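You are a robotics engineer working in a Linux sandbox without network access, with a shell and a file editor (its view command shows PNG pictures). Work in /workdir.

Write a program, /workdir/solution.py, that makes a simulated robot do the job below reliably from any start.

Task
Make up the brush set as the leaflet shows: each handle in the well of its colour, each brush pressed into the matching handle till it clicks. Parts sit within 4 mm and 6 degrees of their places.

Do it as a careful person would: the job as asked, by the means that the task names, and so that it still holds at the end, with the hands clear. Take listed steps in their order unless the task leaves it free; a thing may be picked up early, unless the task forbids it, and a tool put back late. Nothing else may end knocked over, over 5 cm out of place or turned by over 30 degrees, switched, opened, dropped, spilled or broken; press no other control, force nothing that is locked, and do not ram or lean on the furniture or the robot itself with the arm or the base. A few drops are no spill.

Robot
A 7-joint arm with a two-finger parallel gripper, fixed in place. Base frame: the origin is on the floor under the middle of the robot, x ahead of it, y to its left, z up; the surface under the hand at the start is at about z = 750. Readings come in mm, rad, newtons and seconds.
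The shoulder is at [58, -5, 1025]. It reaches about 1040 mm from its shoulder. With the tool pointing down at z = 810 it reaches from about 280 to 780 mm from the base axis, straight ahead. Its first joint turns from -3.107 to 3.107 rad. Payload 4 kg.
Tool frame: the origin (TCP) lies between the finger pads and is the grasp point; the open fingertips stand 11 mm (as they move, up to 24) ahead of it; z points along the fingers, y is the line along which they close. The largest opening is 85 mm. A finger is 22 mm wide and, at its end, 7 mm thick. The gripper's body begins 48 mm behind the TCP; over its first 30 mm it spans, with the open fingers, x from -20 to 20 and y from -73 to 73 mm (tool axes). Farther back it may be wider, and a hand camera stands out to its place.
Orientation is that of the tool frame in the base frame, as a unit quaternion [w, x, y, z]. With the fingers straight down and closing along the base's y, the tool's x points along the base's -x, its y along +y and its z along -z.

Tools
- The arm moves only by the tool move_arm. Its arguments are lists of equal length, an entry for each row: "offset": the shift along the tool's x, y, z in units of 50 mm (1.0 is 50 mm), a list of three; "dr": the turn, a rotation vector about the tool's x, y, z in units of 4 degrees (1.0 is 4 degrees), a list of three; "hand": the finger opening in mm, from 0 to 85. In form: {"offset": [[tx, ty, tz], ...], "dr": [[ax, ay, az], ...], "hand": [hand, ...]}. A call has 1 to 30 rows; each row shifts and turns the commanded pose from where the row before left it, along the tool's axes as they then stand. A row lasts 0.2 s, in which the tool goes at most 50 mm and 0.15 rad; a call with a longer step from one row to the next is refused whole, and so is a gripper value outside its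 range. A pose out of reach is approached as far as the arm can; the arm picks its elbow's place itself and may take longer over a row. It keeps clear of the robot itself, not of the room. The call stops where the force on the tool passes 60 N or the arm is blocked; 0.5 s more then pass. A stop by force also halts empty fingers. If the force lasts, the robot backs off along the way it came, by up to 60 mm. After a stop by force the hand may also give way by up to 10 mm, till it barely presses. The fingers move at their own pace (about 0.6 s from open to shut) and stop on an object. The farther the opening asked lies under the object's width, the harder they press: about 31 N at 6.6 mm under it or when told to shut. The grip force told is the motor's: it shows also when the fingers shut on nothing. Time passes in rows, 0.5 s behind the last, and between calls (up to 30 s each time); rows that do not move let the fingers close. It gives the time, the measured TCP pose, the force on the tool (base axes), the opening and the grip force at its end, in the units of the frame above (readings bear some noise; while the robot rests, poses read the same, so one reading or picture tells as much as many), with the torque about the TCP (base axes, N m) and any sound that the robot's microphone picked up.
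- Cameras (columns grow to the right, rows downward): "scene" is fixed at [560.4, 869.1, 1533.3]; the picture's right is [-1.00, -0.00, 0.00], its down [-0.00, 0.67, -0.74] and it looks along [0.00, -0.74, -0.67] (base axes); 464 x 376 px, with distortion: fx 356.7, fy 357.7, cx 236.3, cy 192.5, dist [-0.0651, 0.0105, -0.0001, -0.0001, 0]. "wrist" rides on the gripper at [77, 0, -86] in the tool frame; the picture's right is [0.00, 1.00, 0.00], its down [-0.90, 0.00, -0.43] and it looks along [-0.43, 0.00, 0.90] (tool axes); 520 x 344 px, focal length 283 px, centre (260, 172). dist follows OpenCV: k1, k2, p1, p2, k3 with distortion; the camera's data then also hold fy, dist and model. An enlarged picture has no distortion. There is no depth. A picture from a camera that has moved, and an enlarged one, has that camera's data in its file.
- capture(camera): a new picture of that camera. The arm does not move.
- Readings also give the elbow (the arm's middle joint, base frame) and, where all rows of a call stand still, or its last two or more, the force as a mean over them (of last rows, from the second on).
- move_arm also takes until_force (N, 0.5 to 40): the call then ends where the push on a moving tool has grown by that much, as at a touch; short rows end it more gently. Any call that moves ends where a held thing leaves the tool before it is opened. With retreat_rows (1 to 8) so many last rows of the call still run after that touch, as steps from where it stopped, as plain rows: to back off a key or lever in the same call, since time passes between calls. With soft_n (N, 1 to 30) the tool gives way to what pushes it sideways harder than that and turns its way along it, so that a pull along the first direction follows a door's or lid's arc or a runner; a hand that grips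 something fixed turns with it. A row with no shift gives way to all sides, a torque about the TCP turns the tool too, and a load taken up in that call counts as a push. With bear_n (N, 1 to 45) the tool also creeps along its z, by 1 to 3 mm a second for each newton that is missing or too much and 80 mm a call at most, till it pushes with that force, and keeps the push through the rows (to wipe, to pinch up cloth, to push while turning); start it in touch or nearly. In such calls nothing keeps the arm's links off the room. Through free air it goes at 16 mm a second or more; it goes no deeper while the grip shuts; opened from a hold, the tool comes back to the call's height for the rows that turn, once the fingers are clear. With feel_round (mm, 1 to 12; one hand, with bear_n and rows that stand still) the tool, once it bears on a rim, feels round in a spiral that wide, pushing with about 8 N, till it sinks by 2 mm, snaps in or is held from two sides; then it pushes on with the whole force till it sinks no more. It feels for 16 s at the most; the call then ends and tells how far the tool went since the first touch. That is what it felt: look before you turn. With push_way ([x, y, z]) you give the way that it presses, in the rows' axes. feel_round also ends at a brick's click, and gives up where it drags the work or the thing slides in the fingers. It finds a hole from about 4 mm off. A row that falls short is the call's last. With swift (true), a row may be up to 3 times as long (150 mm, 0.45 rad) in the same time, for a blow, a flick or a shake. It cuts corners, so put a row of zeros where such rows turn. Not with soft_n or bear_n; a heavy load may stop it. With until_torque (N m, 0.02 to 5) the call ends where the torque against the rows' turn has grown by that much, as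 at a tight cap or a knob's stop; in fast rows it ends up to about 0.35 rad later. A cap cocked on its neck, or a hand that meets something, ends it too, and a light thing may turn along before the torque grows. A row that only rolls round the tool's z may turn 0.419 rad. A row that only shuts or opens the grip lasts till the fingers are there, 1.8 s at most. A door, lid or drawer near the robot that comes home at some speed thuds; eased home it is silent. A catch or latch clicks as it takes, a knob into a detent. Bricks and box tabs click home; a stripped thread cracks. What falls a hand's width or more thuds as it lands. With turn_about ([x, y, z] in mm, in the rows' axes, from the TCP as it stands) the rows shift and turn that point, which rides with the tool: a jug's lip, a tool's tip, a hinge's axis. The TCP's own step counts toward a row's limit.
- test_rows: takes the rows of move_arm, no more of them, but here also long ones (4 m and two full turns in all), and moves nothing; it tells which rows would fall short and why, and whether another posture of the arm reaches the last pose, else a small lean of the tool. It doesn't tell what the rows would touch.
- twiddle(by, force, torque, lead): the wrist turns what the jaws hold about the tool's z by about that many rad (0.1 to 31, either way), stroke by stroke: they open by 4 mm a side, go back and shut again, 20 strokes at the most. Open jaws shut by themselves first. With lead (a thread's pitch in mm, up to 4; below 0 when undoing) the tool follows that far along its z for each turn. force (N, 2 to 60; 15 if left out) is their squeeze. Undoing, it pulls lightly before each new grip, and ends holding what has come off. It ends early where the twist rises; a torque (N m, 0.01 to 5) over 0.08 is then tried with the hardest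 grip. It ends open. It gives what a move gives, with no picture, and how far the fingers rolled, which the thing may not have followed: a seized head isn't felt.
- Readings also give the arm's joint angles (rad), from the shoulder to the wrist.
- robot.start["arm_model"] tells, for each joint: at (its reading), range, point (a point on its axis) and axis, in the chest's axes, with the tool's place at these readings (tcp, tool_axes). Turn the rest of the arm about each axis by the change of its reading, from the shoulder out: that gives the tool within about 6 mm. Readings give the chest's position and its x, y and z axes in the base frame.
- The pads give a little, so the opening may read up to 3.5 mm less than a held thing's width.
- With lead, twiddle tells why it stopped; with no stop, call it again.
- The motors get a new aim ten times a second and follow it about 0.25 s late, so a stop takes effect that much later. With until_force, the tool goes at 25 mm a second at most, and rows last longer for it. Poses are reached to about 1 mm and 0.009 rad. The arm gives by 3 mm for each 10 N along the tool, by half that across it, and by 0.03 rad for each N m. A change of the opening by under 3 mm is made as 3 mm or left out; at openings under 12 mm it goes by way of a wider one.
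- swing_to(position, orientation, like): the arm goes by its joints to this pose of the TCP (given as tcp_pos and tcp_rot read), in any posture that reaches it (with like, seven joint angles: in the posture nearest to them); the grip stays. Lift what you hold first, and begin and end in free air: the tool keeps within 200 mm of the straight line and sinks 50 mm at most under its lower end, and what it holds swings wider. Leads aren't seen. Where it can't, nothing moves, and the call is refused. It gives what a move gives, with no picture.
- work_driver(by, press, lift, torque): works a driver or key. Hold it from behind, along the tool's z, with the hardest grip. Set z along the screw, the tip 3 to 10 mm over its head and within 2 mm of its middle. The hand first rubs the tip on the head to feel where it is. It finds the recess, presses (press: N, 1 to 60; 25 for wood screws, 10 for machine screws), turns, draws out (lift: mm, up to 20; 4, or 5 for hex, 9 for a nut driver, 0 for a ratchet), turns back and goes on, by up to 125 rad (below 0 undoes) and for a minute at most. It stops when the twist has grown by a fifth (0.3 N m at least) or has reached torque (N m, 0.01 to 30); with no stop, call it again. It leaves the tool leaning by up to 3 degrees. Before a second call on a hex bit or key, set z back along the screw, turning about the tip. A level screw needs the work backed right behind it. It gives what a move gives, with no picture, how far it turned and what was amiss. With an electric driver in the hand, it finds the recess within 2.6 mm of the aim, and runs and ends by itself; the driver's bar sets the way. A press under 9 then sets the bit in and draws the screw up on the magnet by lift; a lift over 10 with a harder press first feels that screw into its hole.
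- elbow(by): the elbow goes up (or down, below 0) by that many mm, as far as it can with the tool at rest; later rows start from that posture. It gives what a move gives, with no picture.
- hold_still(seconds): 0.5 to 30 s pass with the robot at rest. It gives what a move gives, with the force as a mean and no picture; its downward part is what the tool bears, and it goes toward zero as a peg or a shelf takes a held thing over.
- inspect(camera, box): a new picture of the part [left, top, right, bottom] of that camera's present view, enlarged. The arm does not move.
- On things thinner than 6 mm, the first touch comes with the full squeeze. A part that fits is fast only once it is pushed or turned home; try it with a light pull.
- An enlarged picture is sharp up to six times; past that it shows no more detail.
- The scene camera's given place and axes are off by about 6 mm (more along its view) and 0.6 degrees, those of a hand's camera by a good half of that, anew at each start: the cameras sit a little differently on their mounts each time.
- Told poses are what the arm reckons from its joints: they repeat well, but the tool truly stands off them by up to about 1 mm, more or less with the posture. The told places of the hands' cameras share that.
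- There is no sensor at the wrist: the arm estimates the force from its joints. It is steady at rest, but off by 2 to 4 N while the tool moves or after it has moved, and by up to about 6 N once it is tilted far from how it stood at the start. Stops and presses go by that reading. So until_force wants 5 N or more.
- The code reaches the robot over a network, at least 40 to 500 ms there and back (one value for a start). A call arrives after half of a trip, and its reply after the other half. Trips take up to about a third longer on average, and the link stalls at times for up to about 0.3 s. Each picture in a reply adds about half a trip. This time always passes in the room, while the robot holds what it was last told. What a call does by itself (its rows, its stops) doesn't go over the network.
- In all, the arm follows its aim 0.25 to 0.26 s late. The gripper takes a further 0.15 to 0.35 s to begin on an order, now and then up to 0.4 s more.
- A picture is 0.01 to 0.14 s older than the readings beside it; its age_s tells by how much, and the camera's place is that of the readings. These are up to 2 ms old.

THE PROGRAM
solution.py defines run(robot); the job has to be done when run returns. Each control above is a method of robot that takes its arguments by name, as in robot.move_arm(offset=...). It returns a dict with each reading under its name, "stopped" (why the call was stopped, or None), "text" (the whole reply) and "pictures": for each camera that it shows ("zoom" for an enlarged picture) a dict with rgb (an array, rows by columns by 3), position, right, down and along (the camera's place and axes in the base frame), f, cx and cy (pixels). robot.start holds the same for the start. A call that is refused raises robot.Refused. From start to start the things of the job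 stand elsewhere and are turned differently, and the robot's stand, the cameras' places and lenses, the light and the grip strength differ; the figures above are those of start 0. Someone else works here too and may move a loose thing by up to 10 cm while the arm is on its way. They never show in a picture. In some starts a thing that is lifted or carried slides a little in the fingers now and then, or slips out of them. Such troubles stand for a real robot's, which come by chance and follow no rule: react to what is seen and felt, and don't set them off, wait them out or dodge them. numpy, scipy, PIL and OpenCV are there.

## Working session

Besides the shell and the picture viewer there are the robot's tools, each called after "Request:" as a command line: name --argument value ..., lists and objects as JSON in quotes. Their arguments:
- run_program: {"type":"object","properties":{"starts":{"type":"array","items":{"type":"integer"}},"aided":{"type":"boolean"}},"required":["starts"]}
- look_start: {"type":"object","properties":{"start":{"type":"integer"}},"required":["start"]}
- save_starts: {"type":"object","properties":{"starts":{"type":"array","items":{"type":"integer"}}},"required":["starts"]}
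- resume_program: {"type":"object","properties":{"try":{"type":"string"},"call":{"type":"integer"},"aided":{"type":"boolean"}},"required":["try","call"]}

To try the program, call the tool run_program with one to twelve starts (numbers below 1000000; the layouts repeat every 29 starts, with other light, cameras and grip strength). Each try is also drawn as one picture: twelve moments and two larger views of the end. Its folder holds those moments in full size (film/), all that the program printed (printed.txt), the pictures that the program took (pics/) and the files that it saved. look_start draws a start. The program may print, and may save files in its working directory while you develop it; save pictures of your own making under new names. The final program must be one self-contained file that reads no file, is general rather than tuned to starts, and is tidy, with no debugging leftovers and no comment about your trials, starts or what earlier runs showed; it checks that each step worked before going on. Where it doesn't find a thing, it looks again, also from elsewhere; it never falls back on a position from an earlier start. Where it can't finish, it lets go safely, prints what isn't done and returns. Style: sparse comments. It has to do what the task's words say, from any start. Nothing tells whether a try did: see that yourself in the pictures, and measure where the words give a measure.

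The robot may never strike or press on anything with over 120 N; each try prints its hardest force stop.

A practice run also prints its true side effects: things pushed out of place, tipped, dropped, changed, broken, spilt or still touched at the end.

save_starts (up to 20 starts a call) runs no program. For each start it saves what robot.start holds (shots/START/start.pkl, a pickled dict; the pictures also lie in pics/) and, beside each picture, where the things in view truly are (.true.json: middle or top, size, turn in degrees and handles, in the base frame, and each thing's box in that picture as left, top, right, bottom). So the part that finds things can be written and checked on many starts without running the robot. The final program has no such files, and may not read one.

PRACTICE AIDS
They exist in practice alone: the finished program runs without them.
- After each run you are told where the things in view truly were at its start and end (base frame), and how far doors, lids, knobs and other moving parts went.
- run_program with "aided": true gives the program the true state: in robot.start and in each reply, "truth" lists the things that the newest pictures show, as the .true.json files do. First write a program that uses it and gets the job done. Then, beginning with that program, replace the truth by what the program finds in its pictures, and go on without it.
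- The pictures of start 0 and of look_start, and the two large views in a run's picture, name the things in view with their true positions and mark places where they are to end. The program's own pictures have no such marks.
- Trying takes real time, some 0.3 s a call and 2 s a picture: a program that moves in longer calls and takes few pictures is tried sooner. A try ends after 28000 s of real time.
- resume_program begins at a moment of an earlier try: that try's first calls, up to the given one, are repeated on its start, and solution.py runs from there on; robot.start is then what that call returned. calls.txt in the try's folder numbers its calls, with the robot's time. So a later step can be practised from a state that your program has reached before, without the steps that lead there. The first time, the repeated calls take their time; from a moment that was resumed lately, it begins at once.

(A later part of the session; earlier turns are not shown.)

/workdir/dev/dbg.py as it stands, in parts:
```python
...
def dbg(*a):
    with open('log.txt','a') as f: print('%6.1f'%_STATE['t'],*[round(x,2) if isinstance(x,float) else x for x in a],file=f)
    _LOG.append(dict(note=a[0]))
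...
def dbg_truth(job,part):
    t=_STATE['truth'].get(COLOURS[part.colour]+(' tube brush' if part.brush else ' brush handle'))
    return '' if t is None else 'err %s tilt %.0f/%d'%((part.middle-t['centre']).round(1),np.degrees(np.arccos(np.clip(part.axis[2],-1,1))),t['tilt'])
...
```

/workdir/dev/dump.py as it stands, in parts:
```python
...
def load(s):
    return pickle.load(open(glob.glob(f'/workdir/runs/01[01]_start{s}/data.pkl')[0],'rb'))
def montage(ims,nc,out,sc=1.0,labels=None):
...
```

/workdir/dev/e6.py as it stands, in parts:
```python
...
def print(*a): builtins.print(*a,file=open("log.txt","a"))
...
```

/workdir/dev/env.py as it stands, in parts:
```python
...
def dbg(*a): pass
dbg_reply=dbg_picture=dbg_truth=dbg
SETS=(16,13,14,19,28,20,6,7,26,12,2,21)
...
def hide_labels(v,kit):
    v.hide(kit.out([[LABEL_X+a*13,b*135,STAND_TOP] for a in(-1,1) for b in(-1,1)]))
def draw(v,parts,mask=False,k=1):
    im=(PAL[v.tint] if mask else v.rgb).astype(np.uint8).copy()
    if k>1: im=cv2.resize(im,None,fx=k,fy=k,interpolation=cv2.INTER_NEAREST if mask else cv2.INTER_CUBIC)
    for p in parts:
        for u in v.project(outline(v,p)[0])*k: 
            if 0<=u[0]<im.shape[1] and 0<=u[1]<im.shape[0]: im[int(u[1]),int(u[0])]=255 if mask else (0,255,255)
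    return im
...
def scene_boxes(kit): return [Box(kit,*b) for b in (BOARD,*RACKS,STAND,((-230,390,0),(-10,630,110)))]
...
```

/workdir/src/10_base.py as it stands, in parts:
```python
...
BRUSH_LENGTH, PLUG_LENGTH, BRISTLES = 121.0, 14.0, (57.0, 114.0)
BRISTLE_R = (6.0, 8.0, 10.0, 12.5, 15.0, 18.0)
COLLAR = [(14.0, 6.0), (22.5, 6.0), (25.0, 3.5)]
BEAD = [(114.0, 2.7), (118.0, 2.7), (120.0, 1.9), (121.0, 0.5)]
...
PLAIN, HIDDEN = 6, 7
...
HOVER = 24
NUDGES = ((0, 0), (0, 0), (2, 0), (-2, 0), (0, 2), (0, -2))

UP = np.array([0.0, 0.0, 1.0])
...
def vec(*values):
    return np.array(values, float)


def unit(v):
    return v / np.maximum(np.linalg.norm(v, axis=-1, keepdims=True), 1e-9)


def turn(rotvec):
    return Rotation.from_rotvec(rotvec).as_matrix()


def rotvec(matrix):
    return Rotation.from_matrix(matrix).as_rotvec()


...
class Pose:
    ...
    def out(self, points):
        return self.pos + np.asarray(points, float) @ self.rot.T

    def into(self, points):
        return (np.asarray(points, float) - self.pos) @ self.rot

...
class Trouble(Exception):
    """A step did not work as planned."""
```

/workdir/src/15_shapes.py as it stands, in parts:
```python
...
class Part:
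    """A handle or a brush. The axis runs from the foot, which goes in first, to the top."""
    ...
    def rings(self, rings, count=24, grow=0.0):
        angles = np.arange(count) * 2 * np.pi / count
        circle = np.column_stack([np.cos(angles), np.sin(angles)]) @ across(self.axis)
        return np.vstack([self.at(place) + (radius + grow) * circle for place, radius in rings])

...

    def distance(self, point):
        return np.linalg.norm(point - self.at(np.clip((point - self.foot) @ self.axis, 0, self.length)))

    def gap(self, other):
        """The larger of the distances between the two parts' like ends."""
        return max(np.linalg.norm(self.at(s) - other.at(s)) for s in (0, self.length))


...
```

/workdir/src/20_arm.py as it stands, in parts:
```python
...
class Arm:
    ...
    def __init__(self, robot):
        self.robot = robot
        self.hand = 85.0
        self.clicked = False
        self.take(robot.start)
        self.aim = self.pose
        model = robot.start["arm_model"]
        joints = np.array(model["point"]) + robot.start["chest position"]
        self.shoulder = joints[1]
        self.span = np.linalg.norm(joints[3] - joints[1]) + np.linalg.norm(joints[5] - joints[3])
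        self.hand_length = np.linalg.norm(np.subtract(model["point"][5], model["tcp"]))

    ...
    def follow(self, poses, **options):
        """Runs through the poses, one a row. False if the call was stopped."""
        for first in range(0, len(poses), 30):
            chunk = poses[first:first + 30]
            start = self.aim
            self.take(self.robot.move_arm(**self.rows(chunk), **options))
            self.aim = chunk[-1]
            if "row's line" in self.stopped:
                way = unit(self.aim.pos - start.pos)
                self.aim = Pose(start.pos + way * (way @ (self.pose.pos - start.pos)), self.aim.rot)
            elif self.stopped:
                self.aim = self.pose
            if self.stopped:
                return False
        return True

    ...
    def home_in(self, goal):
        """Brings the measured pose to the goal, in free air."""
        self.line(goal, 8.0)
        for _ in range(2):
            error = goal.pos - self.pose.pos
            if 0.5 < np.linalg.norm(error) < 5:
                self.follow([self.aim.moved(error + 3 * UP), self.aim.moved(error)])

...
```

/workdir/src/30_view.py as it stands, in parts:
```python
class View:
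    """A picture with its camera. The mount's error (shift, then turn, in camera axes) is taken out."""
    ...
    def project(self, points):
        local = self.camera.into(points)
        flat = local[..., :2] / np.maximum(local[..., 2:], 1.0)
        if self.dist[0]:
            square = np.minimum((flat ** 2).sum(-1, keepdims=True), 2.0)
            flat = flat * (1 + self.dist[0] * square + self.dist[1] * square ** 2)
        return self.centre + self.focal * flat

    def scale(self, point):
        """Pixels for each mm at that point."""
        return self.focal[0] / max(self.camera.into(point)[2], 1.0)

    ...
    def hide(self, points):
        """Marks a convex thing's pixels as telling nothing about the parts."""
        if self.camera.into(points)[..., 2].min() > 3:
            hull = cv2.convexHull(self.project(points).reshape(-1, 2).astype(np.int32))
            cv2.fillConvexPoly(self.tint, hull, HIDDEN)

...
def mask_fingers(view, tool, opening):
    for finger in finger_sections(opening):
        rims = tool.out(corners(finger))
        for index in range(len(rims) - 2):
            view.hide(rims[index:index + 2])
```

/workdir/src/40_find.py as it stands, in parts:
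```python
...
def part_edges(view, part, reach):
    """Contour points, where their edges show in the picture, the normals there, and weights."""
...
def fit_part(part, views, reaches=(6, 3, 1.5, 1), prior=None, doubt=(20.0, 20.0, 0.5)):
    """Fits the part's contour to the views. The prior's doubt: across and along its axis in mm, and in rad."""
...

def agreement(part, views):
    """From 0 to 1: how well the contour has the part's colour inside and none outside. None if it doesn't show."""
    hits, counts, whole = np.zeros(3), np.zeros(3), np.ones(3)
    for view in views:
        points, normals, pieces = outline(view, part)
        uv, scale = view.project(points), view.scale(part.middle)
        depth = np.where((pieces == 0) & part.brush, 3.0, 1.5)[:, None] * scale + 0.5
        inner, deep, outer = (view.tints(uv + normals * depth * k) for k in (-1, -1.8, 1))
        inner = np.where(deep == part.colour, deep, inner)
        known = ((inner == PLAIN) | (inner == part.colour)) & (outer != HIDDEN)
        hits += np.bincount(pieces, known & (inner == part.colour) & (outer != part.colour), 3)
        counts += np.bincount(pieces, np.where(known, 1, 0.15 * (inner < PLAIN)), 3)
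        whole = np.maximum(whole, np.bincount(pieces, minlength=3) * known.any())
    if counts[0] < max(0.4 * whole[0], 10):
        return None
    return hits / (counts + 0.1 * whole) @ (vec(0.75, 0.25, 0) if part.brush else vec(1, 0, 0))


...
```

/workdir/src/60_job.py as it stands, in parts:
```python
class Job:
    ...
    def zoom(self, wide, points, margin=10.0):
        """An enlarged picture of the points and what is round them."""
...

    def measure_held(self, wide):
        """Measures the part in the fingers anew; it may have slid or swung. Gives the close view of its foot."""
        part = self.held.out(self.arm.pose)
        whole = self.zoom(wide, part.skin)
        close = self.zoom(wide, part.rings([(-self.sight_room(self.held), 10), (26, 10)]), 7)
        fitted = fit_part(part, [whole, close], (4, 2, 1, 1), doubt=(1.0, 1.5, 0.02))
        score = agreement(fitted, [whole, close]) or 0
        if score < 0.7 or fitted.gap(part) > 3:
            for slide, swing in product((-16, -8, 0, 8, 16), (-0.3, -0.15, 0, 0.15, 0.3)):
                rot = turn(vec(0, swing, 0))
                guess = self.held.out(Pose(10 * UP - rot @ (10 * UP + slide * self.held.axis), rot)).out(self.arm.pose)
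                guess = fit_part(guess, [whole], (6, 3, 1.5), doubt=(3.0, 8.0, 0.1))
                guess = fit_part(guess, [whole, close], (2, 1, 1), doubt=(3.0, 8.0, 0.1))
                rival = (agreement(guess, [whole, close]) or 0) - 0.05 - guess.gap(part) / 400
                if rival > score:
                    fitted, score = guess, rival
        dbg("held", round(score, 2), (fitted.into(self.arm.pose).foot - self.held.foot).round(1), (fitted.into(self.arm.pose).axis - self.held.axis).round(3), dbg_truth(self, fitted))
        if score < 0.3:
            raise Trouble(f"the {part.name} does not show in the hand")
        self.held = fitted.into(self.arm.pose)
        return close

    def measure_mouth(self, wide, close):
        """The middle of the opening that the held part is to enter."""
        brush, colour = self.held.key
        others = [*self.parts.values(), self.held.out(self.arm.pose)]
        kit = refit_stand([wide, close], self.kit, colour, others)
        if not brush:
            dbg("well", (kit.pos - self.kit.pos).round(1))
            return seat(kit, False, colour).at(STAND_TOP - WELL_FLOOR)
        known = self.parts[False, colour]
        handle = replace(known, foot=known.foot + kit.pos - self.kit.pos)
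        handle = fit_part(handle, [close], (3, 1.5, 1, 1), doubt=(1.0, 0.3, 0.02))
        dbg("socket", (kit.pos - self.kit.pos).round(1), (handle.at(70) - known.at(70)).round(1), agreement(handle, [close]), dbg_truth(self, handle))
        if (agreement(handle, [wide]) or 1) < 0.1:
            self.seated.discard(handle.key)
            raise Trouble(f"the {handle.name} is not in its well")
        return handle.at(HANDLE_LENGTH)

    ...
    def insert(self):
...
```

```bash
cd /workdir && cut -c1-170 runs/012_start0/log.txt | grep -n -i -E "blue|TROUBLE|held|aligned" | tail -50; cat dev/dump.py
```

```text
2:  68.5 survey 11 [('red handle', [-251.0, 226.0, 12.0], [-0.0, 0.0, 1.0]), ('purple brush', [-171.0, -80.0, 31.0], [-0.8, -0.6, -0.0]), ('blue handle', [-8.0, 205.0, 12.0
5: 109.0 held 0.83 [-0.2  0.2  0.9] [ 0.007  0.004 -0.004] err [ 0.4  1.1 -1.3] tilt 1/0
7: 114.5 aligned [-0.2 -0.3  5.6] [-0.002  0.001  1.   ]
12: 153.1 held 0.85 [ 0.3 -0.5  0. ] [-0.002  0.008  0.001] err [-0.5  1.2 -1.2] tilt 0/0
14: 158.9 aligned [ 0.5 -0.1  5.3] [ 0.001 -0.003  1.   ]
19: 193.2 held 0.81 [-0.4 -0.2 -0.4] [0.    0.011 0.   ] err [-0.3  1.1 -0.6] tilt 1/0
21: 198.9 aligned [0.5 0.2 5. ] [-0.001  0.002  1.   ]
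26: 234.5 held 0.83 [-0.  0. -0.] [-0.001 -0.     0.   ] err [-0.4  1.3 -1.5] tilt 0/0
28: 240.0 aligned [ 0.1 -0.2  4.9] [-0.001 -0.002  1.   ]
31: 256.7 examine blue handle 0.95 0.74 err [-0.4  0.5 -0.9] tilt 0/0
32: 261.5 plan blue handle 5.9 [28.  0. 54.] [-0.5   0.   -0.87] 34.0
33: 274.5 held 0.87 [1.1 1.4 1.8] [ 0.003 -0.005 -0.002] err [ 0.   0.5 -1.5] tilt 0/0
35: 278.8 aligned [-0.3  0.1  5.1] [0.001 0.002 1.   ]
37: 285.9 confirm blue handle 0.91 [ 0.1 -0.4 -0.5] [0.007 0.008 1.   ] err [ 0.1  0.6 -1.4] tilt 1/0
40: 315.1 held 0.85 [0.2 0.8 1.2] [ 0.005 -0.001 -0.003] err [-0.4  1.2 -1.3] tilt 0/0
42: 318.5 aligned [2.5 2.2 8.9] [-0.004 -0.004  1.   ]
45: 322.2 held 0.86 [-0.7 -0.4 -0.2] [ 0.006  0.003 -0.003] err [ 0.6  1.  -1.4] tilt 1/0
47: 326.8 aligned [-0.3 -0.3  4.9] [-0.002 -0.005  1.   ]
52: 361.3 held 0.77 [-0.1 -0.7  0.2] [ 0.004  0.006 -0.002] err [ 0.   1.1 -0.8] tilt 0/0
54: 365.9 aligned [0.4 0.1 4.7] [-0.003 -0.002  1.   ]
61: 405.7 held 0.78 [ 0.5 -0.2  0.9] [ 0.001  0.004 -0.001] err [-0.7  0.2 -0.7] tilt 1/0
63: 411.3 aligned [-0.5 -0.6  4.5] [0.001 0.001 1.   ]
69: 430.5 TROUBLE the purple brush has moved
70: 481.4 survey 11 [('purple brush', [-164.0, -91.0, 31.0], [-0.8, -0.6, -0.0]), ('yellow brush', [-130.0, -218.0, 15.0], [0.0, -0.0, 1.0]), ('blue brush', [-39.0, -469.0, 
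73: 517.9 held 0.82 [ 0.3 -0.1 -0. ] [-0.002  0.009  0.001] err [-0.1  1.1 -1.1] tilt 1/0
75: 523.5 aligned [ 0.  -0.3  5.1] [-0.002  0.001  1.   ]
82: 558.4 held 0.82 [-0.4 -0.3  0.6] [ 0.005  0.006 -0.003] err [-0.1  0.4 -0.6] tilt 1/0
84: 564.0 aligned [0.1 0.4 5. ] [-0.002 -0.008  1.   ]
89: 584.5 examine blue brush 0.93 1.6 err [ 0.2  0.6 -0.9] tilt 90/90
90: 588.8 plan blue brush 5.4 [35.  0. 77.] [-0.5   0.   -0.87] 46.0
91: 603.3 held 0.22 [-6.4  0.6 16.1] [ 0.17  -0.022 -0.077] err [  2.5   2.1 -12.2] tilt 11/0
92: 603.3 TROUBLE the blue brush does not show in the hand
94: 661.4 survey 11 [('purple brush', [-164.0, -90.0, 31.0], [-0.8, -0.6, -0.0]), ('blue brush', [-98.0, 56.0, 27.0], [-0.9, -0.3, -0.0])]
95: 675.8 examine blue brush 0.9 0.85 err [ 0.2 -0.2  0.1] tilt 90/90
96: 680.4 plan blue brush 4.2 [54.  0. 61.] [-0.77  0.   -0.64] 46.0
97: 695.9 held 0.21 [ 8.7  0.4 -3.5] [-0.11  -0.007  0.157] err [ 1.6  3.  -5.3] tilt 11/0
98: 695.9 TROUBLE the blue brush does not show in the hand
100: 753.0 survey 11 [('purple brush', [-164.0, -91.0, 31.0], [-0.8, -0.6, -0.0]), ('blue brush', [-322.0, 331.0, 17.0], [-0.6, -0.8, -0.0])]
101: 766.7 examine blue brush 0.95 2.06 err [-0.6  0.3  0.4] tilt 90/90
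102: 771.2 plan blue brush 3.7 [69.  0. 56.] [-0.87  0.   -0.5 ] 46.0
103: 787.4 held 0.73 [ 1.6 -0.3 -2. ] [-0.01   0.009  0.018] err [-0.7  0.4 -1.1] tilt 1/1
105: 792.9 aligned [ 0.  -0.5  5.3] [ 0.001 -0.002  1.   ]
109: 801.6 confirm blue brush 0.68 [ 0.2 -1.  -0.2] [-0.001  0.012  1.   ] err [ 0.9  1.4 -1.6] tilt 1/0
112: 833.6 held 0.81 [1.2 1.3 0.9] [-0.002 -0.006  0.003] err [ 0.2  0.3 -1.2] tilt 0/1
114: 839.0 aligned [0.  0.2 5.7] [ 0.005 -0.001  1.   ]
import pickle,sys,cv2,numpy as np,glob
def load(s):
    return pickle.load(open(glob.glob(f'/workdir/runs/01[01]_start{s}/data.pkl')[0],'rb'))
def montage(ims,nc,out,sc=1.0,labels=None):
    ims=[cv2.resize(np.clip(i,0,255).astype(np.uint8),None,fx=sc,fy=sc,interpolation=cv2.INTER_AREA if sc<1 else cv2.INTER_CUBIC) for i in ims]
    H=max(i.shape[0] for i in ims);W=max(i.shape[1] for i in ims)
    nr=-(-len(ims)//nc); m=np.zeros((nr*H,nc*W,3),np.uint8)
    for k,i in enumerate(ims):
        if i.ndim==2: i=np.dstack([i]*3)
        m[k//nc*H:k//nc*H+i.shape[0],k%nc*W:k%nc*W+i.shape[1]]=i[...,::-1]
        if labels: cv2.putText(m,str(labels[k]),(k%nc*W+3,k//nc*H+14),0,0.45,(0,255,255),1)
    cv2.imwrite(out,m)
if __name__=='__main__':
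    d=load(int(sys.argv[1])); L=[l for l in d['log'] if l['tag'].startswith(sys.argv[2])]
    montage([l['pic']['rgb'] for l in L],int(sys.argv[3]),'/workdir/tmp/m.png',float(sys.argv[4]),[l['tag'] for l in L])
```

```bash
cd /workdir && cat > dev/runlog.py <<'EOF'
from env import *
def rload(run):
    d=pickle.load(open(glob.glob(f'/workdir/runs/{run}*/data.pkl')[0],'rb'))
    d['pics']=[l for l in d['log'] if 'pic' in l]
    return d
def rview(d,l,boxes=True):
    p=dict(l['pic']); p['rgb']=cv2.imdecode(p['rgb'],1)
    v=View(p,d['mount'],d['gain']); mask_fingers(v,Pose(l['tcp'],l['rot']),l['opening'])
    if boxes and d['kit']:
        kit=Pose(*d['kit']); hide_labels(v,kit); v.boxes=scene_boxes(kit)
    return v
def at(d,t0,t1=None): return [l for l in d['pics'] if t0-0.06<=l['t']<=(t1 or t0)+0.06]
def heldof(l):
    k,f,a=l['held']; return Part(k[0],k[1],f,a).out(Pose(l['tcp'],l['rot']))
def partsof(l): return {k:Part(k[0],k[1],*v) for k,v in l['parts'].items()}
if __name__=='__main__':
    d=rload(sys.argv[1]); L=at(d,float(sys.argv[2]),float(sys.argv[3])); ims=[]
    for l in L:
        v=rview(d,l); P=list(partsof(l).values())+([heldof(l)] if l['held'] else [])
        ims.append(draw(v,P))
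        if 'm' in sys.argv[4:]: ims.append(draw(v,P,True))
    n=len(ims); nc=2 if n<=4 else 3 if n<=9 else 4
    montage(ims,nc,'/workdir/tmp/m.png',min(1,1500/520/nc),[l['t'] for l in L for _ in range(len(ims)//len(L))])
EOF
cd dev && python3 runlog.py 012_start0 603.3 603.3 m
```

```text
(no output)
```

View /workdir/tmp/m.png

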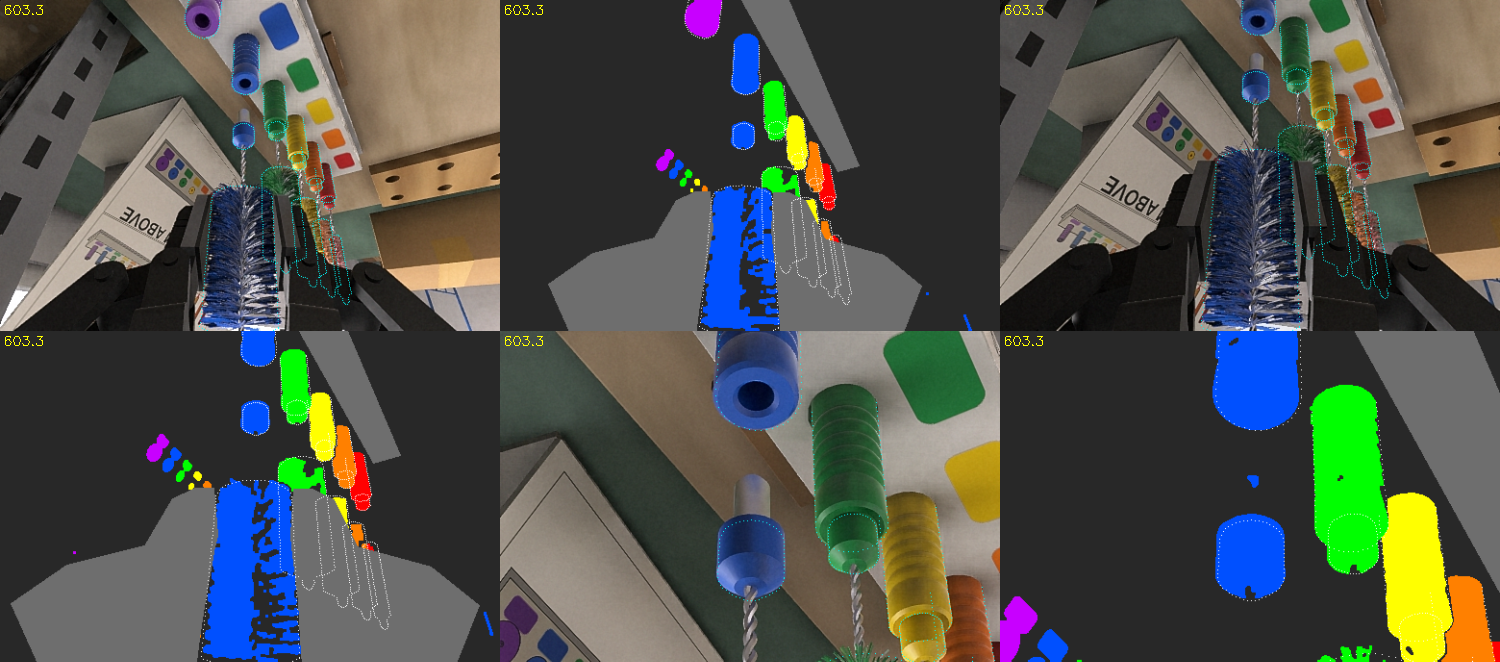

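```bash
cd /workdir && sed -n 38,50p runs/012_start0/log.txt | cut -c1-220; grep -n -E "^ *(1[0-9][0-9]|2[0-9][0-9]) " runs/012_start0/calls.txt | head -0; awk '{print}' runs/012_start0/calls.txt | sed -n 1,3p | cut -c1-200; grep -E " 31[0-9]\.[0-9]" runs/012_start0/calls.txt | cut -c1-260; python3 -c "
import json,glob
f=glob.glob('shots/0/pics/*scene*.true.json')[0]
d=json.load(open(f))
print(d if not isinstance(d,list) else [t['name'] for t in d])" | cut -c1-1500
```

```text
 296.5 examine purple handle 0.95 0.56 err [-0.4  0.8 -1. ] tilt 0/0
 301.7 plan purple handle 5.5 [28.  0. 60.] [-0.5   0.   -0.87] 34.0
 315.1 held 0.85 [0.2 0.8 1.2] [ 0.005 -0.001 -0.003] err [-0.4  1.2 -1.3] tilt 0/0
 315.1 well [-0.4 -0.3  0.3]
 318.5 aligned [2.5 2.2 8.9] [-0.004 -0.004  1.   ]
 320.6   reply stopped in row 7: the force on the tool changed by as much as was asked; the commanded pose now lies on the row's line, as far along as the tool got [] [735.  13. 856.] [-1.7 -0.3  3.2]
 320.6 pushed 4.6 [-1.7 -0.3  3.2] stopped in row 7: the force on the tool changed by as much as was asked; the commanded pose now lies on the row's line, as far along as the tool got
 322.2 held 0.86 [-0.7 -0.4 -0.2] [ 0.006  0.003 -0.003] err [ 0.6  1.  -1.4] tilt 1/0
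 322.2 well [-0.1 -0.1  0.4]
 326.8 aligned [-0.3 -0.3  4.9] [-0.002 -0.005  1.   ]
 329.7 pushed 26.7 [-0.5 -0.5  3. ] 
 333.5 confirm purple handle 0.91 [-0.   0.  -0.6] [-0.001  0.002  1.   ] err [ 0.6  1.8 -1.5] tilt 0/0
 342.9 examine red brush 0.93 0.54 err [ 0.1  0.7 -0.2] tilt 0/0
1 0.2 s capture
2 8.7 s swing_to
3 8.9 s test_rows
232 310.5 s move_arm
233 310.8 s test_rows
234 315.1 s move_arm
235 315.3 s capture
236 315.7 s inspect
237 316.1 s inspect
238 317.6 s move_arm
239 318.5 s move_arm
{'time_s': 0.0, 'things': [{'name': 'red brush handle', 'centre': [478.0, 356.0, 797.0], 'size': [18.0, 18.0, 70.0], 'yaw': -90.0, 'tilt': 0, 'foot_top_z': [762.0, 832.0], 'box': [269, 258, 278, 280]}, {'name': 'orange brush handle', 'centre': [643.0, 242.0, 797.0], 'size': [18.0, 18.0, 70.0], 'yaw': 18.0, 'tilt': 0, 'foot_top_z': [762.0, 832.0], 'box': [206, 223, 214, 244]}, {'name': 'yellow brush handle', 'centre': [530.0, 277.0, 797.0], 'size': [18.0, 18.0, 70.0], 'yaw': -58.0, 'tilt': 0, 'foot_top_z': [762.0, 832.0], 'box': [248, 233, 255, 255]}, {'name': 'green brush handle', 'centre': [511.0, 477.0, 785.0], 'size': [18.0, 18.0, 70.0], 'yaw': -112.0, 'tilt': 0, 'foot_top_z': [750.0, 820.0], 'box': [258, 305, 266, 318]}, {'name': 'blue brush handle', 'centre': [721.0, 335.0, 797.0], 'size': [18.0, 18.0, 70.0], 'yaw': -179.0, 'tilt': 0, 'foot_top_z': [762.0, 832.0], 'box': [172, 250, 182, 272]}, {'name': 'purple brush handle', 'centre': [736.0, 383.0, 797.0], 'size': [18.0, 18.0, 70.0], 'yaw': -43.0, 'tilt': 0, 'foot_top_z': [762.0, 832.0], 'box': [162, 267, 174, 288]}, {'name': 'red tube brush', 'centre': [665.0, -88.0, 824.0], 'size': [12.0, 12.0, 121.0], 'yaw': 0.0, 'tilt': 0, 'foot_top_z': [764.0, 885.0], 'box': [207, 138, 212, 165]}, {'name': 'orange tube brush', 'centre':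 [535.0, -152.0, 824.0], 'size': [16.0, 16.0, 121.0], 'yaw': 0.0, 'tilt': 0, 'foot_top_z': [764.0, 885.0], 'box': [246, 127, 251, 154]}, {'name': 'yellow tube brush', 'centre': [600.0, -88.0, 824.0],
```

```bash
cd /workdir && python3 -c "
import json,glob
for s in (0,14,25):
  d=json.load(open(glob.glob(f'shots/{s}/pics/*scene*.true.json')[0]))
  print([ (t['name'],t['centre']) for t in d['things'] if 'brush handle' not in t['name'] and 'tube brush' not in t['name']], [k for k in d if k!='things'])
"; ls runs/012_start0; cat runs/012_start0/printed.txt
```

```text
[('brush set kit board', [635.0, 130.0, 764.0]), ('white brush stand', [730.0, 130.0, 778.0])] ['time_s']
[] ['time_s']
[('brush set kit board', [280.0, -635.0, 764.0])] ['time_s']
calls.txt
data.pkl
film
film.png
log.txt
pics
printed.txt
solution.py
Looking again: the purple brush has moved
Looking again: the blue brush does not show in the hand
Looking again: the blue brush does not show in the hand
The brush set is made up.
```

```bash
cd /workdir && python3 - <<'EOF'
import re
def sub(f,a,b,n=1):
    s=open(f).read(); assert s.count(a)>=1,(f,a); open(f,'w').write(s.replace(a,b) if n==0 else s.replace(a,b,n))
F='src/40_find.py'
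sub(F,'def agreement(part, views):','def agreement(part, views, least=0.4):')
sub(F,'''    if counts[0] < max(0.4 * whole[0], 10):
        return None
    return hits / (counts + 0.1 * whole) @ (vec(0.75, 0.25, 0) if part.brush else vec(1, 0, 0))''',
'''    if counts[0] < least * max(whole[0], 25):
        return None
    shares = vec(min(counts[0] / whole[0], 0.4) / 0.4 * 0.75 + 0.01, 0.25 * part.brush, 0)
    return hits / (counts + 0.1 * whole) @ shares / shares.sum()''')
A='src/20_arm.py'
sub(A,'0.5 < np.linalg.norm(error) < 5','0.5 < np.linalg.norm(error) < 15')
sub(A,'''        self.aim = self.pose
        return not self.stopped''','''        self.aim = self.pose if self.stopped else end
        return not self.stopped''')
sub(A,'''            if self.stopped:
                return False
        return True''','''            dbg_sync(self)
            if self.stopped:
                return False
        return True''')
J='src/60_job.py'
sub(J,'agreement(fitted, [whole, close]) or 0','agreement(fitted, [whole, close], 0)')
sub(J,'(agreement(guess, [whole, close]) or 0)','agreement(guess, [whole, close], 0)')
EOF
cat >> dev/dbg.py <<'EOF'
def dbg_sync(arm):
    e=arm.pose.pos-arm.aim.pos; r=rotvec(arm.pose.rot@arm.aim.rot.T)
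    with open('sync.txt','a') as f: print('%6.1f'%_STATE['t'],arm.aim.pos.round(),e.round(1),r.round(3),arm.joints.round(2),arm.stopped[:20],file=f)
EOF
sed -i 's/^dbg_reply=dbg_picture=dbg_truth=dbg/dbg_reply=dbg_picture=dbg_truth=dbg_sync=dbg/' dev/env.py
cat > tmp/t9.py <<'EOF'
import sys; sys.path.insert(0,'/workdir/dev')
from runlog import *
import types
d=rload(sys.argv[1])
P=d['pics']
rng=np.random.default_rng(0)
for i,l in enumerate(P):
    if l['held'] and i+2<len(P) and P[i+2]['t']==l['t'] and l['pic']['f']<300:
        V=[rview(d,x) for x in P[i:i+3]]
        pose=Pose(l['tcp'],l['rot']); h0=heldof(l).into(pose)
        def run(h):
            it=iter(V[1:])
            j=types.SimpleNamespace(held=h,arm=types.SimpleNamespace(pose=pose),zoom=lambda *a:next(it),sight_room=lambda h:20)
            try: Job.measure_held(j,V[0])
            except Trouble as e: return None
            return j.held
        ref=run(h0)
        if ref is None: print(l['t'],'FAIL'); continue
        out=[]
        for sl,sw in ((5,0),(-5,0),(12,0),(-12,0),(0,.12),(0,-.12),(6,.25),(-6,-.25)):
            rot=turn(vec(0,sw,0)); h=ref.out(Pose(10*UP-rot@(10*UP+sl*ref.axis),rot))
            r=run(h)
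            if r is None: out.append('X'); continue
            e=pose.rot@(r.foot-ref.foot); out.append('%.1f/%.1f'%(np.hypot(*e[:2]),e[2]))
        print(l['t'],ref.name,round(agreement(ref.out(pose),V[1:],0),2),round(ref.gap(h0),1),*out)
EOF
time python3 tmp/t9.py 012_start0
```

```text
109.0 red handle 0.83 0.9 2.4/-2.5 0.7/0.8 0.3/0.0 0.3/0.0 3.3/1.8 3.7/-2.5 0.3/0.0 0.3/0.2
153.1 orange handle 0.85 0.6 0.1/0.2 0.2/0.2 0.0/-0.1 0.1/0.1 1.5/0.3 1.8/-0.7 0.1/0.1 0.0/-0.1
193.2 yellow handle 0.81 0.8 2.6/-2.5 0.2/0.2 0.1/0.2 0.1/0.2 1.6/0.3 1.2/0.1 0.1/-0.2 0.1/0.2
234.5 green handle 0.83 0.1 2.8/-2.7 0.2/0.2 4.7/-4.1 0.0/-0.0 2.2/1.1 1.8/0.2 1.8/-0.0 3.0/2.4
274.5 blue handle 0.87 2.6 0.3/-0.3 0.1/0.1 0.1/0.1 0.0/0.1 2.5/1.4 1.6/-0.6 0.1/0.1 0.1/0.1
315.1 purple handle 0.85 1.4 2.7/-2.7 0.4/0.4 0.7/-0.5 0.2/0.3 0.5/-0.5 1.9/-0.9 6.7/0.7 2.5/0.1
322.2 purple handle 0.86 0.8 2.1/-2.0 0.7/0.8 0.2/0.1 0.1/0.1 4.1/3.3 1.6/-0.6 6.2/0.6 1.3/0.5
361.3 red brush 0.77 0.8 0.6/-0.6 3.0/3.1 0.0/0.5 0.0/0.5 0.0/0.1 1.5/-0.2 0.0/0.6 0.0/0.5
405.7 orange brush 0.77 1.1 1.4/-1.5 0.8/0.9 0.1/-0.4 0.0/-0.1 0.8/0.7 0.5/-0.1 0.0/-0.3 0.6/-0.2
517.9 yellow brush 0.82 0.9 0.8/-0.9 3.1/3.3 0.1/-0.5 0.0/-0.1 0.0/-0.1 5.2/-1.3 0.1/-0.2 0.2/-0.3
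558.4 green brush 0.82 0.7 0.8/-1.0 0.1/-0.2 0.1/-0.3 0.1/-0.2 0.1/-0.2 2.2/-0.8 0.2/-0.4 0.1/-0.2
603.3 blue brush 0.58 2.7 1.8/-1.6 3.2/2.4 2.7/2.6 2.7/2.6 2.8/1.9 2.5/-0.9 2.9/2.4 4.9/-3.4
695.9 blue brush 0.5 2.3 6.3/1.3 3.3/-2.5 3.4/-1.9 7.4/1.8 2.0/-0.1 3.5/-0.6 11.6/3.4 1.7/-1.8
787.4 blue brush 0.73 2.5 0.1/-0.1 9.9/2.6 10.4/2.7 10.4/2.7 10.4/2.7 5.9/-1.4 10.9/2.9 8.6/2.1
833.6 purple brush 0.81 2.0 2.3/-1.6 1.0/0.6 0.8/-0.9 0.8/-0.9 0.6/-0.7 6.3/-2.2 0.6/-0.7 0.7/-0.8
real	1m45.365s
user	1m45.297s
sys	0m0.212s
```

```bash
cd /workdir && cat > tmp/t10.py <<'EOF'
import sys; sys.path.insert(0,'/workdir/dev')
from runlog import *
d=rload(sys.argv[1]); ims=[]
for t in map(float,sys.argv[2:]):
    L=at(d,t); V=[rview(d,l) for l in L[:3]]; h=heldof(L[0])
    f=fit_part(h,V[1:],(6,3,1.5,1,1),doubt=(3,8,.1)); print((f.foot-h.foot).round(1),(f.axis-h.axis).round(3))
    for v in V[1:]:
        im=draw(v,[f]); 
        for u in part_edges(v,f,1)[1]: cv2.circle(im,tuple(int(x) for x in u),1,(255,0,0),-1)
        ims.append(im)
montage(ims,2,'/workdir/tmp/m.png',1)
EOF
python3 tmp/t10.py 012_start0 787.4 695.9
```

```text
[ -3.3 -10.1   2.2] [ 0.021  0.102 -0.005]
[-3.2 -7.4  2.1] [ 0.031  0.076 -0.003]
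```

View /workdir/tmp/m.png

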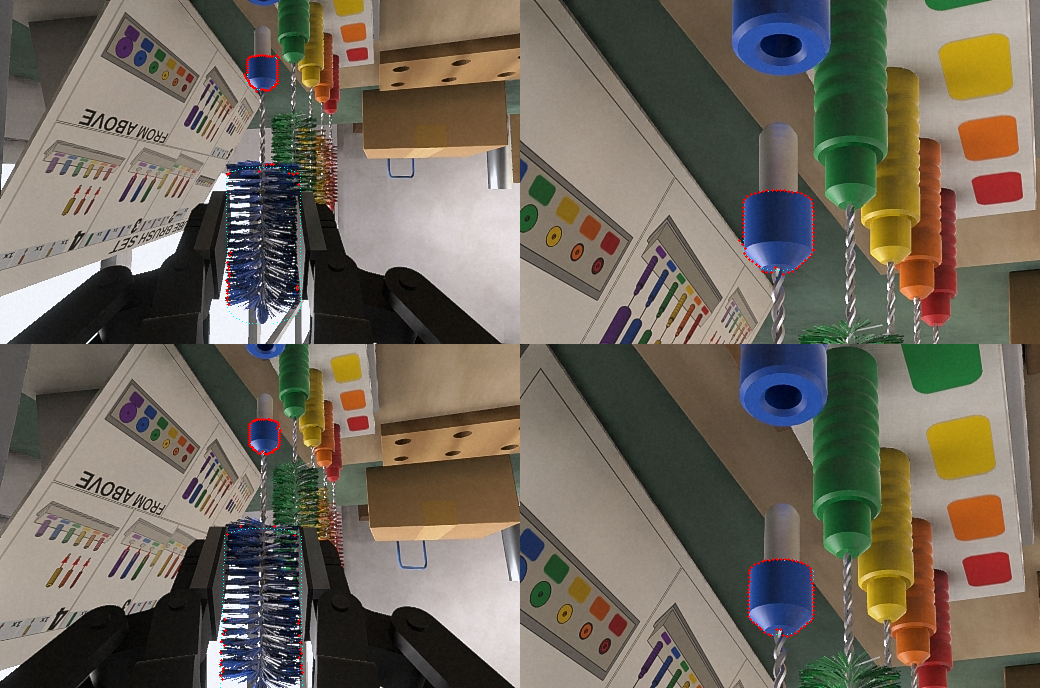

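```bash
cd /workdir && cat > tmp/t11.py <<'EOF'
import sys; sys.path.insert(0,'/workdir/dev')
from runlog import *
import env
d=rload(sys.argv[1]); P=d['pics']
for i,l in enumerate(P):
    if l['held'] and l['held'][0][0] and i+2<len(P) and P[i+2]['t']==l['t'] and l['pic']['f']<300:
        V=[rview(d,x) for x in P[i:i+3]]; h=heldof(l); v=V[2]
        v.hide(h.rings([(50,h.radius+3),(60,h.radius+3)]))
        f=fit_part(h,[v],(4,2,1,1,1),doubt=(20,20,.001))
        ray=unit(h.at(20)-v.camera.pos); e=f.foot-h.foot
        pts,uv,n,w=part_edges(v,f,1); r=((v.project(pts)-uv)*n).sum(1)/v.scale(h.at(20))
        side=abs(n[:,0])>.95; top=n[:,1]<-.7; bot=n[:,1]>.3
        print(l['t'],h.name,'scale %.1f depth %.1f'%(v.scale(h.at(20)),e@ray),e.round(1),len(r),'res side %.3f top %.3f bot %.3f rms %.3f'%(r[side].mean(),r[top].mean(),r[bot].mean(),r.std()))
EOF
python3 tmp/t11.py 012_start0
```

```text
361.3 red brush scale 5.8 depth -7.9 [-5.1 -0.5  6.1] 60 res side -0.009 top -0.000 bot -0.040 rms 0.103
405.7 orange brush scale 5.8 depth -6.6 [-3.2 -3.7  4.4] 63 res side -0.001 top -0.000 bot 0.003 rms 0.228
517.9 yellow brush scale 5.8 depth -8.1 [-2.8 -4.6  6. ] 63 res side 0.003 top 0.004 bot 0.014 rms 0.126
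558.4 green brush scale 5.8 depth -7.1 [-2.3 -4.   5.4] 63 res side -0.012 top -0.008 bot -0.000 rms 0.086
603.3 blue brush scale 5.7 depth -7.2 [-3.1 -5.1  4.1] 63 res side -0.000 top 0.001 bot -0.011 rms 0.149
695.9 blue brush scale 5.1 depth -6.6 [-2.5 -5.7  2. ] 63 res side 0.018 top -0.012 bot 0.092 rms 0.219
787.4 blue brush scale 5.4 depth -8.5 [-2.8 -7.7  2.1] 64 res side -0.033 top 0.001 bot 0.016 rms 0.243
833.6 purple brush scale 6.2 depth -6.0 [-3.2 -4.7  2.5] 48 res side 0.080 top -0.024 bot -0.044 rms 0.163
```

```bash
cd /workdir && cat > tmp/t12.py <<'EOF'
import sys; sys.path.insert(0,'/workdir/dev')
from runlog import *
import env
from scipy.optimize import minimize
data=[]
for run in sys.argv[1:]:
  d=rload(run); P=d['pics']
  for i,l in enumerate(P):
    if l['held'] and l['held'][0][0] and i+2<len(P) and P[i+2]['t']==l['t'] and l['pic']['f']<300:
        v=rview(d,P[i+2]); h=heldof(l)
        v.hide(h.rings([(50,h.radius+3),(60,h.radius+3)]))
        f=fit_part(h,[v],(4,2,1,1,1),doubt=(20,20,.001))
        data.append((v,h,part_edges(v,f,1)[1]))
def res(x):
    rings=[(14,x[0]),(x[1],x[0]),(x[2],x[3])]; out=[]
    for k,(v,h,uv) in enumerate(data):
        s=x[4+3*k:7+3*k]; p=replace(h,foot=h.foot+s)
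        hull=cv2.convexHull(v.project(p.rings(rings,48)).astype(np.float32))
        out+= [cv2.pointPolygonTest(hull,(float(a),float(b)),True)/0.4 for a,b in uv]+list(s/1.0*2)
    return np.array(out)
r=least_squares(res,[6.3,22.5,25,3.5]+[0.01]*3*len(data),loss='soft_l1',diff_step=None,x_scale=1,jac=lambda x:np.column_stack([(res(x+e*.02)-res(x-e*.02))/.04 for e in np.eye(len(x))]),max_nfev=25)
print(r.x[:4].round(2),np.median(abs(r.fun))*.4); print(r.x[4:].reshape(-1,3).round(1))
EOF
time python3 tmp/t12.py 012_start0
```

```text
[ 6.27 22.9  25.78  3.23] 0.17957391001615264
[[ 0.  -0.6  0.2]
 [ 0.2 -0.  -1.2]
 [-0.1 -0.2  0.2]
 [ 0.4  0.4 -0.3]
 [-0.4 -0.7 -0.5]
 [-0.5 -0.5 -0.7]
 [-0.7 -2.5 -0.1]
 [-1.3  0.3 -1.3]]
real	0m2.445s
user	0m3.722s
sys	0m0.096s
```

```bash
cd /workdir && python3 - <<'EOF'
def sub(f,a,b,n=1):
    s=open(f).read(); assert s.count(a)>=1,(f,a); open(f,'w').write(s.replace(a,b,n))
sub('src/10_base.py','COLLAR = [(14.0, 6.0), (22.5, 6.0), (25.0, 3.5)]','COLLAR = [(14.0, 6.27), (22.9, 6.27), (25.8, 3.2)]')
sub('src/10_base.py','NUDGES = ((0, 0), (0, 0), (2, 0), (-2, 0), (0, 2), (0, -2))','NUDGES = ((0, 0), (0, 0), (2.5, 0), (-2.5, 0), (0, 2), (0, -2), (5, 0), (-5, 0))')
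J='src/60_job.py'
s=open(J).read()
a=s.index('    def measure_held'); b=s.index('    def measure_mouth')
s=s[:a]+'''    def held_view(self, wide, points, margin):
        """An enlarged view for the held part. The sides of bristles are left out: they are ragged from so near."""
        view, part = self.zoom(wide, points, margin), self.held.out(self.arm.pose)
        view.tint[(view.tint < PLAIN) & (view.tint != part.colour)] = PLAIN
        for side in (-1, 1) if part.brush else ():
            strip = part.rings([(BRISTLES[0] - 5, 0.4 * part.radius), (part.length, 0.4 * part.radius)])
            view.hide(strip + side * part.radius * self.arm.pose.rot[:, 1])
        return view

    def measure_held(self, wide):
        """Measures the part in the fingers anew; it may have slid or swung."""
        part = self.held.out(self.arm.pose)
        views = [self.held_view(wide, part.skin, 25)]
        loose = dict(prior=part, doubt=(4.0, 10.0, 0.2))
        guesses = [part]
        if agreement(fit_part(part, views, (3, 1.5), **loose), views, 0) < 0.6:
            guesses = [self.held.slid(slide, swing).out(self.arm.pose)
                       for slide, swing in product(range(-24, 25, 3), np.arange(-0.6, 0.61, 0.06))]
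            guesses.sort(key=lambda guess: guess.gap(part) / 200 - agreement(guess, views, 0))
        fitted = max((fit_part(guess, views, (3, 1.5, 1), **loose) for guess in guesses[:4]),
                     key=lambda guess: agreement(guess, views, 0) - guess.gap(part) / 200)
        views.append(self.held_view(wide, fitted.rings([(0, 10), (30, 10)]), 2))
        fitted = fit_part(fitted, views, (1.5, 1, 1), **loose)
        score = agreement(fitted, views, 0)
        dbg("held", round(score, 2), len(guesses), (fitted.into(self.arm.pose).foot - self.held.foot).round(1), (fitted.into(self.arm.pose).axis - self.held.axis).round(3), dbg_truth(self, fitted))
        if score < 0.3:
            raise Trouble(f"the {part.name} does not show in the hand")
        if fitted.gap(part) < 3.5:
            fitted = fit_part(fitted, views, (1, 1), prior=part, doubt=(1.0, 1.5, 0.02))
            dbg("   firm", (fitted.into(self.arm.pose).foot - self.held.foot).round(1), dbg_truth(self, fitted))
        self.held = fitted.into(self.arm.pose)

'''+s[b:]
open(J,'w').write(s)
sub('src/15_shapes.py','''    def distance(self, point):''','''    def slid(self, slide, swing):
        """For a part in the tool frame: slid along its axis and swung between the pads."""
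        rot = turn(vec(0, swing, 0))
        return self.out(Pose(10 * UP - rot @ (10 * UP + slide * self.axis), rot))

    def distance(self, point):''')
EOF
cat > tmp/t9.py <<'EOF'
import sys; sys.path.insert(0,'/workdir/dev')
from runlog import *
import types,copy
d=rload(sys.argv[1])
P=d['pics']
for i,l in enumerate(P):
    if l['held'] and i+2<len(P) and P[i+2]['t']==l['t'] and l['pic']['f']<300:
        V=[rview(d,x) for x in P[i:i+3]]
        pose=Pose(l['tcp'],l['rot']); h0=heldof(l).into(pose)
        def run(h):
            it=iter(copy.deepcopy(V[1:]))
            j=Job.__new__(Job); j.held=h; j.arm=types.SimpleNamespace(pose=pose); j.zoom=lambda *a:next(it)
            try: j.measure_held(V[0])
            except Trouble as e: return None
            return j.held
        t=time.time(); ref=run(h0); t=time.time()-t
        if ref is None: print(l['t'],'FAIL'); continue
        out=[]
        for sl,sw in ((5,0),(-5,0),(12,0),(-12,0),(0,.12),(0,-.12),(6,.25),(-6,-.25)):
            r=run(ref.slid(sl,sw))
            if r is None: out.append('X'); continue
            e=pose.rot@(r.foot-ref.foot); out.append('%.1f/%.1f'%(np.hypot(*e[:2]),e[2]))
        print(l['t'],ref.name,'%.1fs'%t,round(ref.gap(h0),1),*out)
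EOF
time python3 tmp/t9.py 012_start0
```

```text
109.0 red handle 0.1s 0.9 3.2/-2.2 3.7/2.8 0.4/-0.1 0.4/-0.1 0.4/-0.0 0.5/-0.2 0.2/0.1 0.5/-0.2
153.1 orange handle 0.1s 0.6 3.4/-2.2 3.0/2.5 0.1/0.4 0.1/0.4 0.2/0.5 0.1/0.4 2.8/-1.6 0.1/0.4
193.2 yellow handle 0.1s 1.0 3.3/-1.9 0.1/0.4 0.1/0.4 0.1/0.4 0.2/0.5 0.1/0.4 0.2/0.5 0.1/0.4
234.5 green handle 0.1s 0.3 3.5/-2.5 0.0/0.2 3.6/-2.5 0.1/0.2 0.1/0.2 0.0/0.1 0.1/0.3 3.6/-2.5
274.5 blue handle 0.1s 2.6 0.1/-0.0 2.5/2.0 0.1/0.0 0.1/0.1 0.0/0.1 0.1/0.0 0.0/0.2 0.1/-0.0
315.1 purple handle 0.1s 1.5 3.9/-2.9 0.6/-0.4 0.7/-0.5 0.4/-0.3 0.4/-0.3 0.7/-0.5 0.3/-0.1 0.8/-0.6
322.2 purple handle 0.0s 0.8 3.2/-2.2 0.2/0.3 3.2/-2.2 0.2/0.3 0.3/0.3 0.1/0.1 2.6/-3.7 0.1/0.1
361.3 red brush 0.0s 0.9 0.1/-0.0 0.0/0.1 0.1/-0.1 0.0/0.2 0.0/0.3 0.1/-0.2 1.6/1.4 0.1/-0.2
405.7 orange brush 0.5s 1.3 0.4/-0.7 0.2/-0.4 0.2/-0.5 0.1/-0.3 0.1/-0.3 0.1/-0.5 0.1/-0.2 1.4/-1.4
517.9 yellow brush 0.6s 1.0 0.1/-0.3 0.0/-0.2 0.2/-0.5 0.1/-0.2 0.0/-0.1 0.2/-0.5 21.2/-19.3 0.2/-0.5
558.4 green brush 0.1s 0.9 0.3/-0.6 0.2/-0.3 0.3/-0.6 0.2/-0.3 0.1/-0.2 0.3/-0.6 0.1/0.1 0.3/-0.8
603.3 blue brush 0.1s 1.1 0.3/0.1 0.4/0.2 0.4/-0.4 0.5/0.2 0.5/0.0 0.2/0.2 1.5/0.3 0.5/0.5
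695.9 blue brush 0.9s 1.1 0.4/0.2 0.6/0.2 0.1/-0.2 0.3/0.2 1.1/0.2 0.2/0.2 1.4/0.2 0.9/0.2
787.4 blue brush 0.1s 2.1 1.4/0.4 1.5/0.4 1.3/0.3 1.2/0.3 1.8/0.4 1.3/0.4 3.0/0.5 0.8/0.2
833.6 purple brush 0.1s 2.1 1.1/-0.7 0.3/-0.1 0.2/-0.4 0.3/-0.1 1.2/-0.5 0.4/-0.1 0.0/-0.1 0.1/-0.3
real	0m50.826s
user	0m50.882s
sys	0m0.136s
```

```bash
cd /workdir && cat > tmp/t13.py <<'EOF'
import sys; sys.path.insert(0,'/workdir/dev')
from runlog import *
d=rload('012_start0'); L=at(d,109.0); V=[rview(d,l) for l in L[:3]]; pose=Pose(L[0]['tcp'],L[0]['rot']); h=heldof(L[0])
p=h.into(pose).slid(5,0).out(pose); f=p
for vs,r in (([V[1]],(3,)),([V[1]],(1.5,)),([V[1]],(1,)),(V[1:],(1.5,)),(V[1:],(1,)),(V[1:],(1,)),(V[1:],(1,))):
    f=fit_part(f,vs,r,prior=p,doubt=(4,10,.2)); print(r,(f.foot-h.foot).round(1),(f.axis-h.axis).round(3),f.gap(p),[len(part_edges(v,f,r[0])[0]) for v in vs])
ims=[]
for v in V[1:]:
    im=draw(v,[f]); 
    for u in part_edges(v,f,1)[1]: cv2.circle(im,tuple(int(x) for x in u),1,(0,255,0),-1)
    ims.append(im)
montage(ims,2,'/workdir/tmp/m.png',1)
EOF
python3 tmp/t13.py
```

```text
(3,) [ 3.9 -0.6 -2.8] [-0.134  0.034 -0.01 ] 5.9478456882106805 [74]
(1.5,) [ 3.6 -0.5 -2.6] [-0.135  0.035 -0.01 ] 6.427908810737899 [72]
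(1,) [ 4.  -0.6 -3.1] [-0.118  0.028 -0.008] 4.729288576958839 [72]
(1.5,) [ 3.4 -0.5 -2.4] [-0.142  0.036 -0.011] 7.060286225300149 [72, 61]
(1,) [ 3.8 -0.6 -2.8] [-0.127  0.033 -0.009] 5.588263419083452 [74, 62]
(1,) [ 3.8 -0.6 -2.8] [-0.124  0.031 -0.009] 5.45862820844836 [73, 62]
(1,) [ 3.8 -0.6 -2.8] [-0.123  0.032 -0.008] 5.333347589322852 [73, 62]
```

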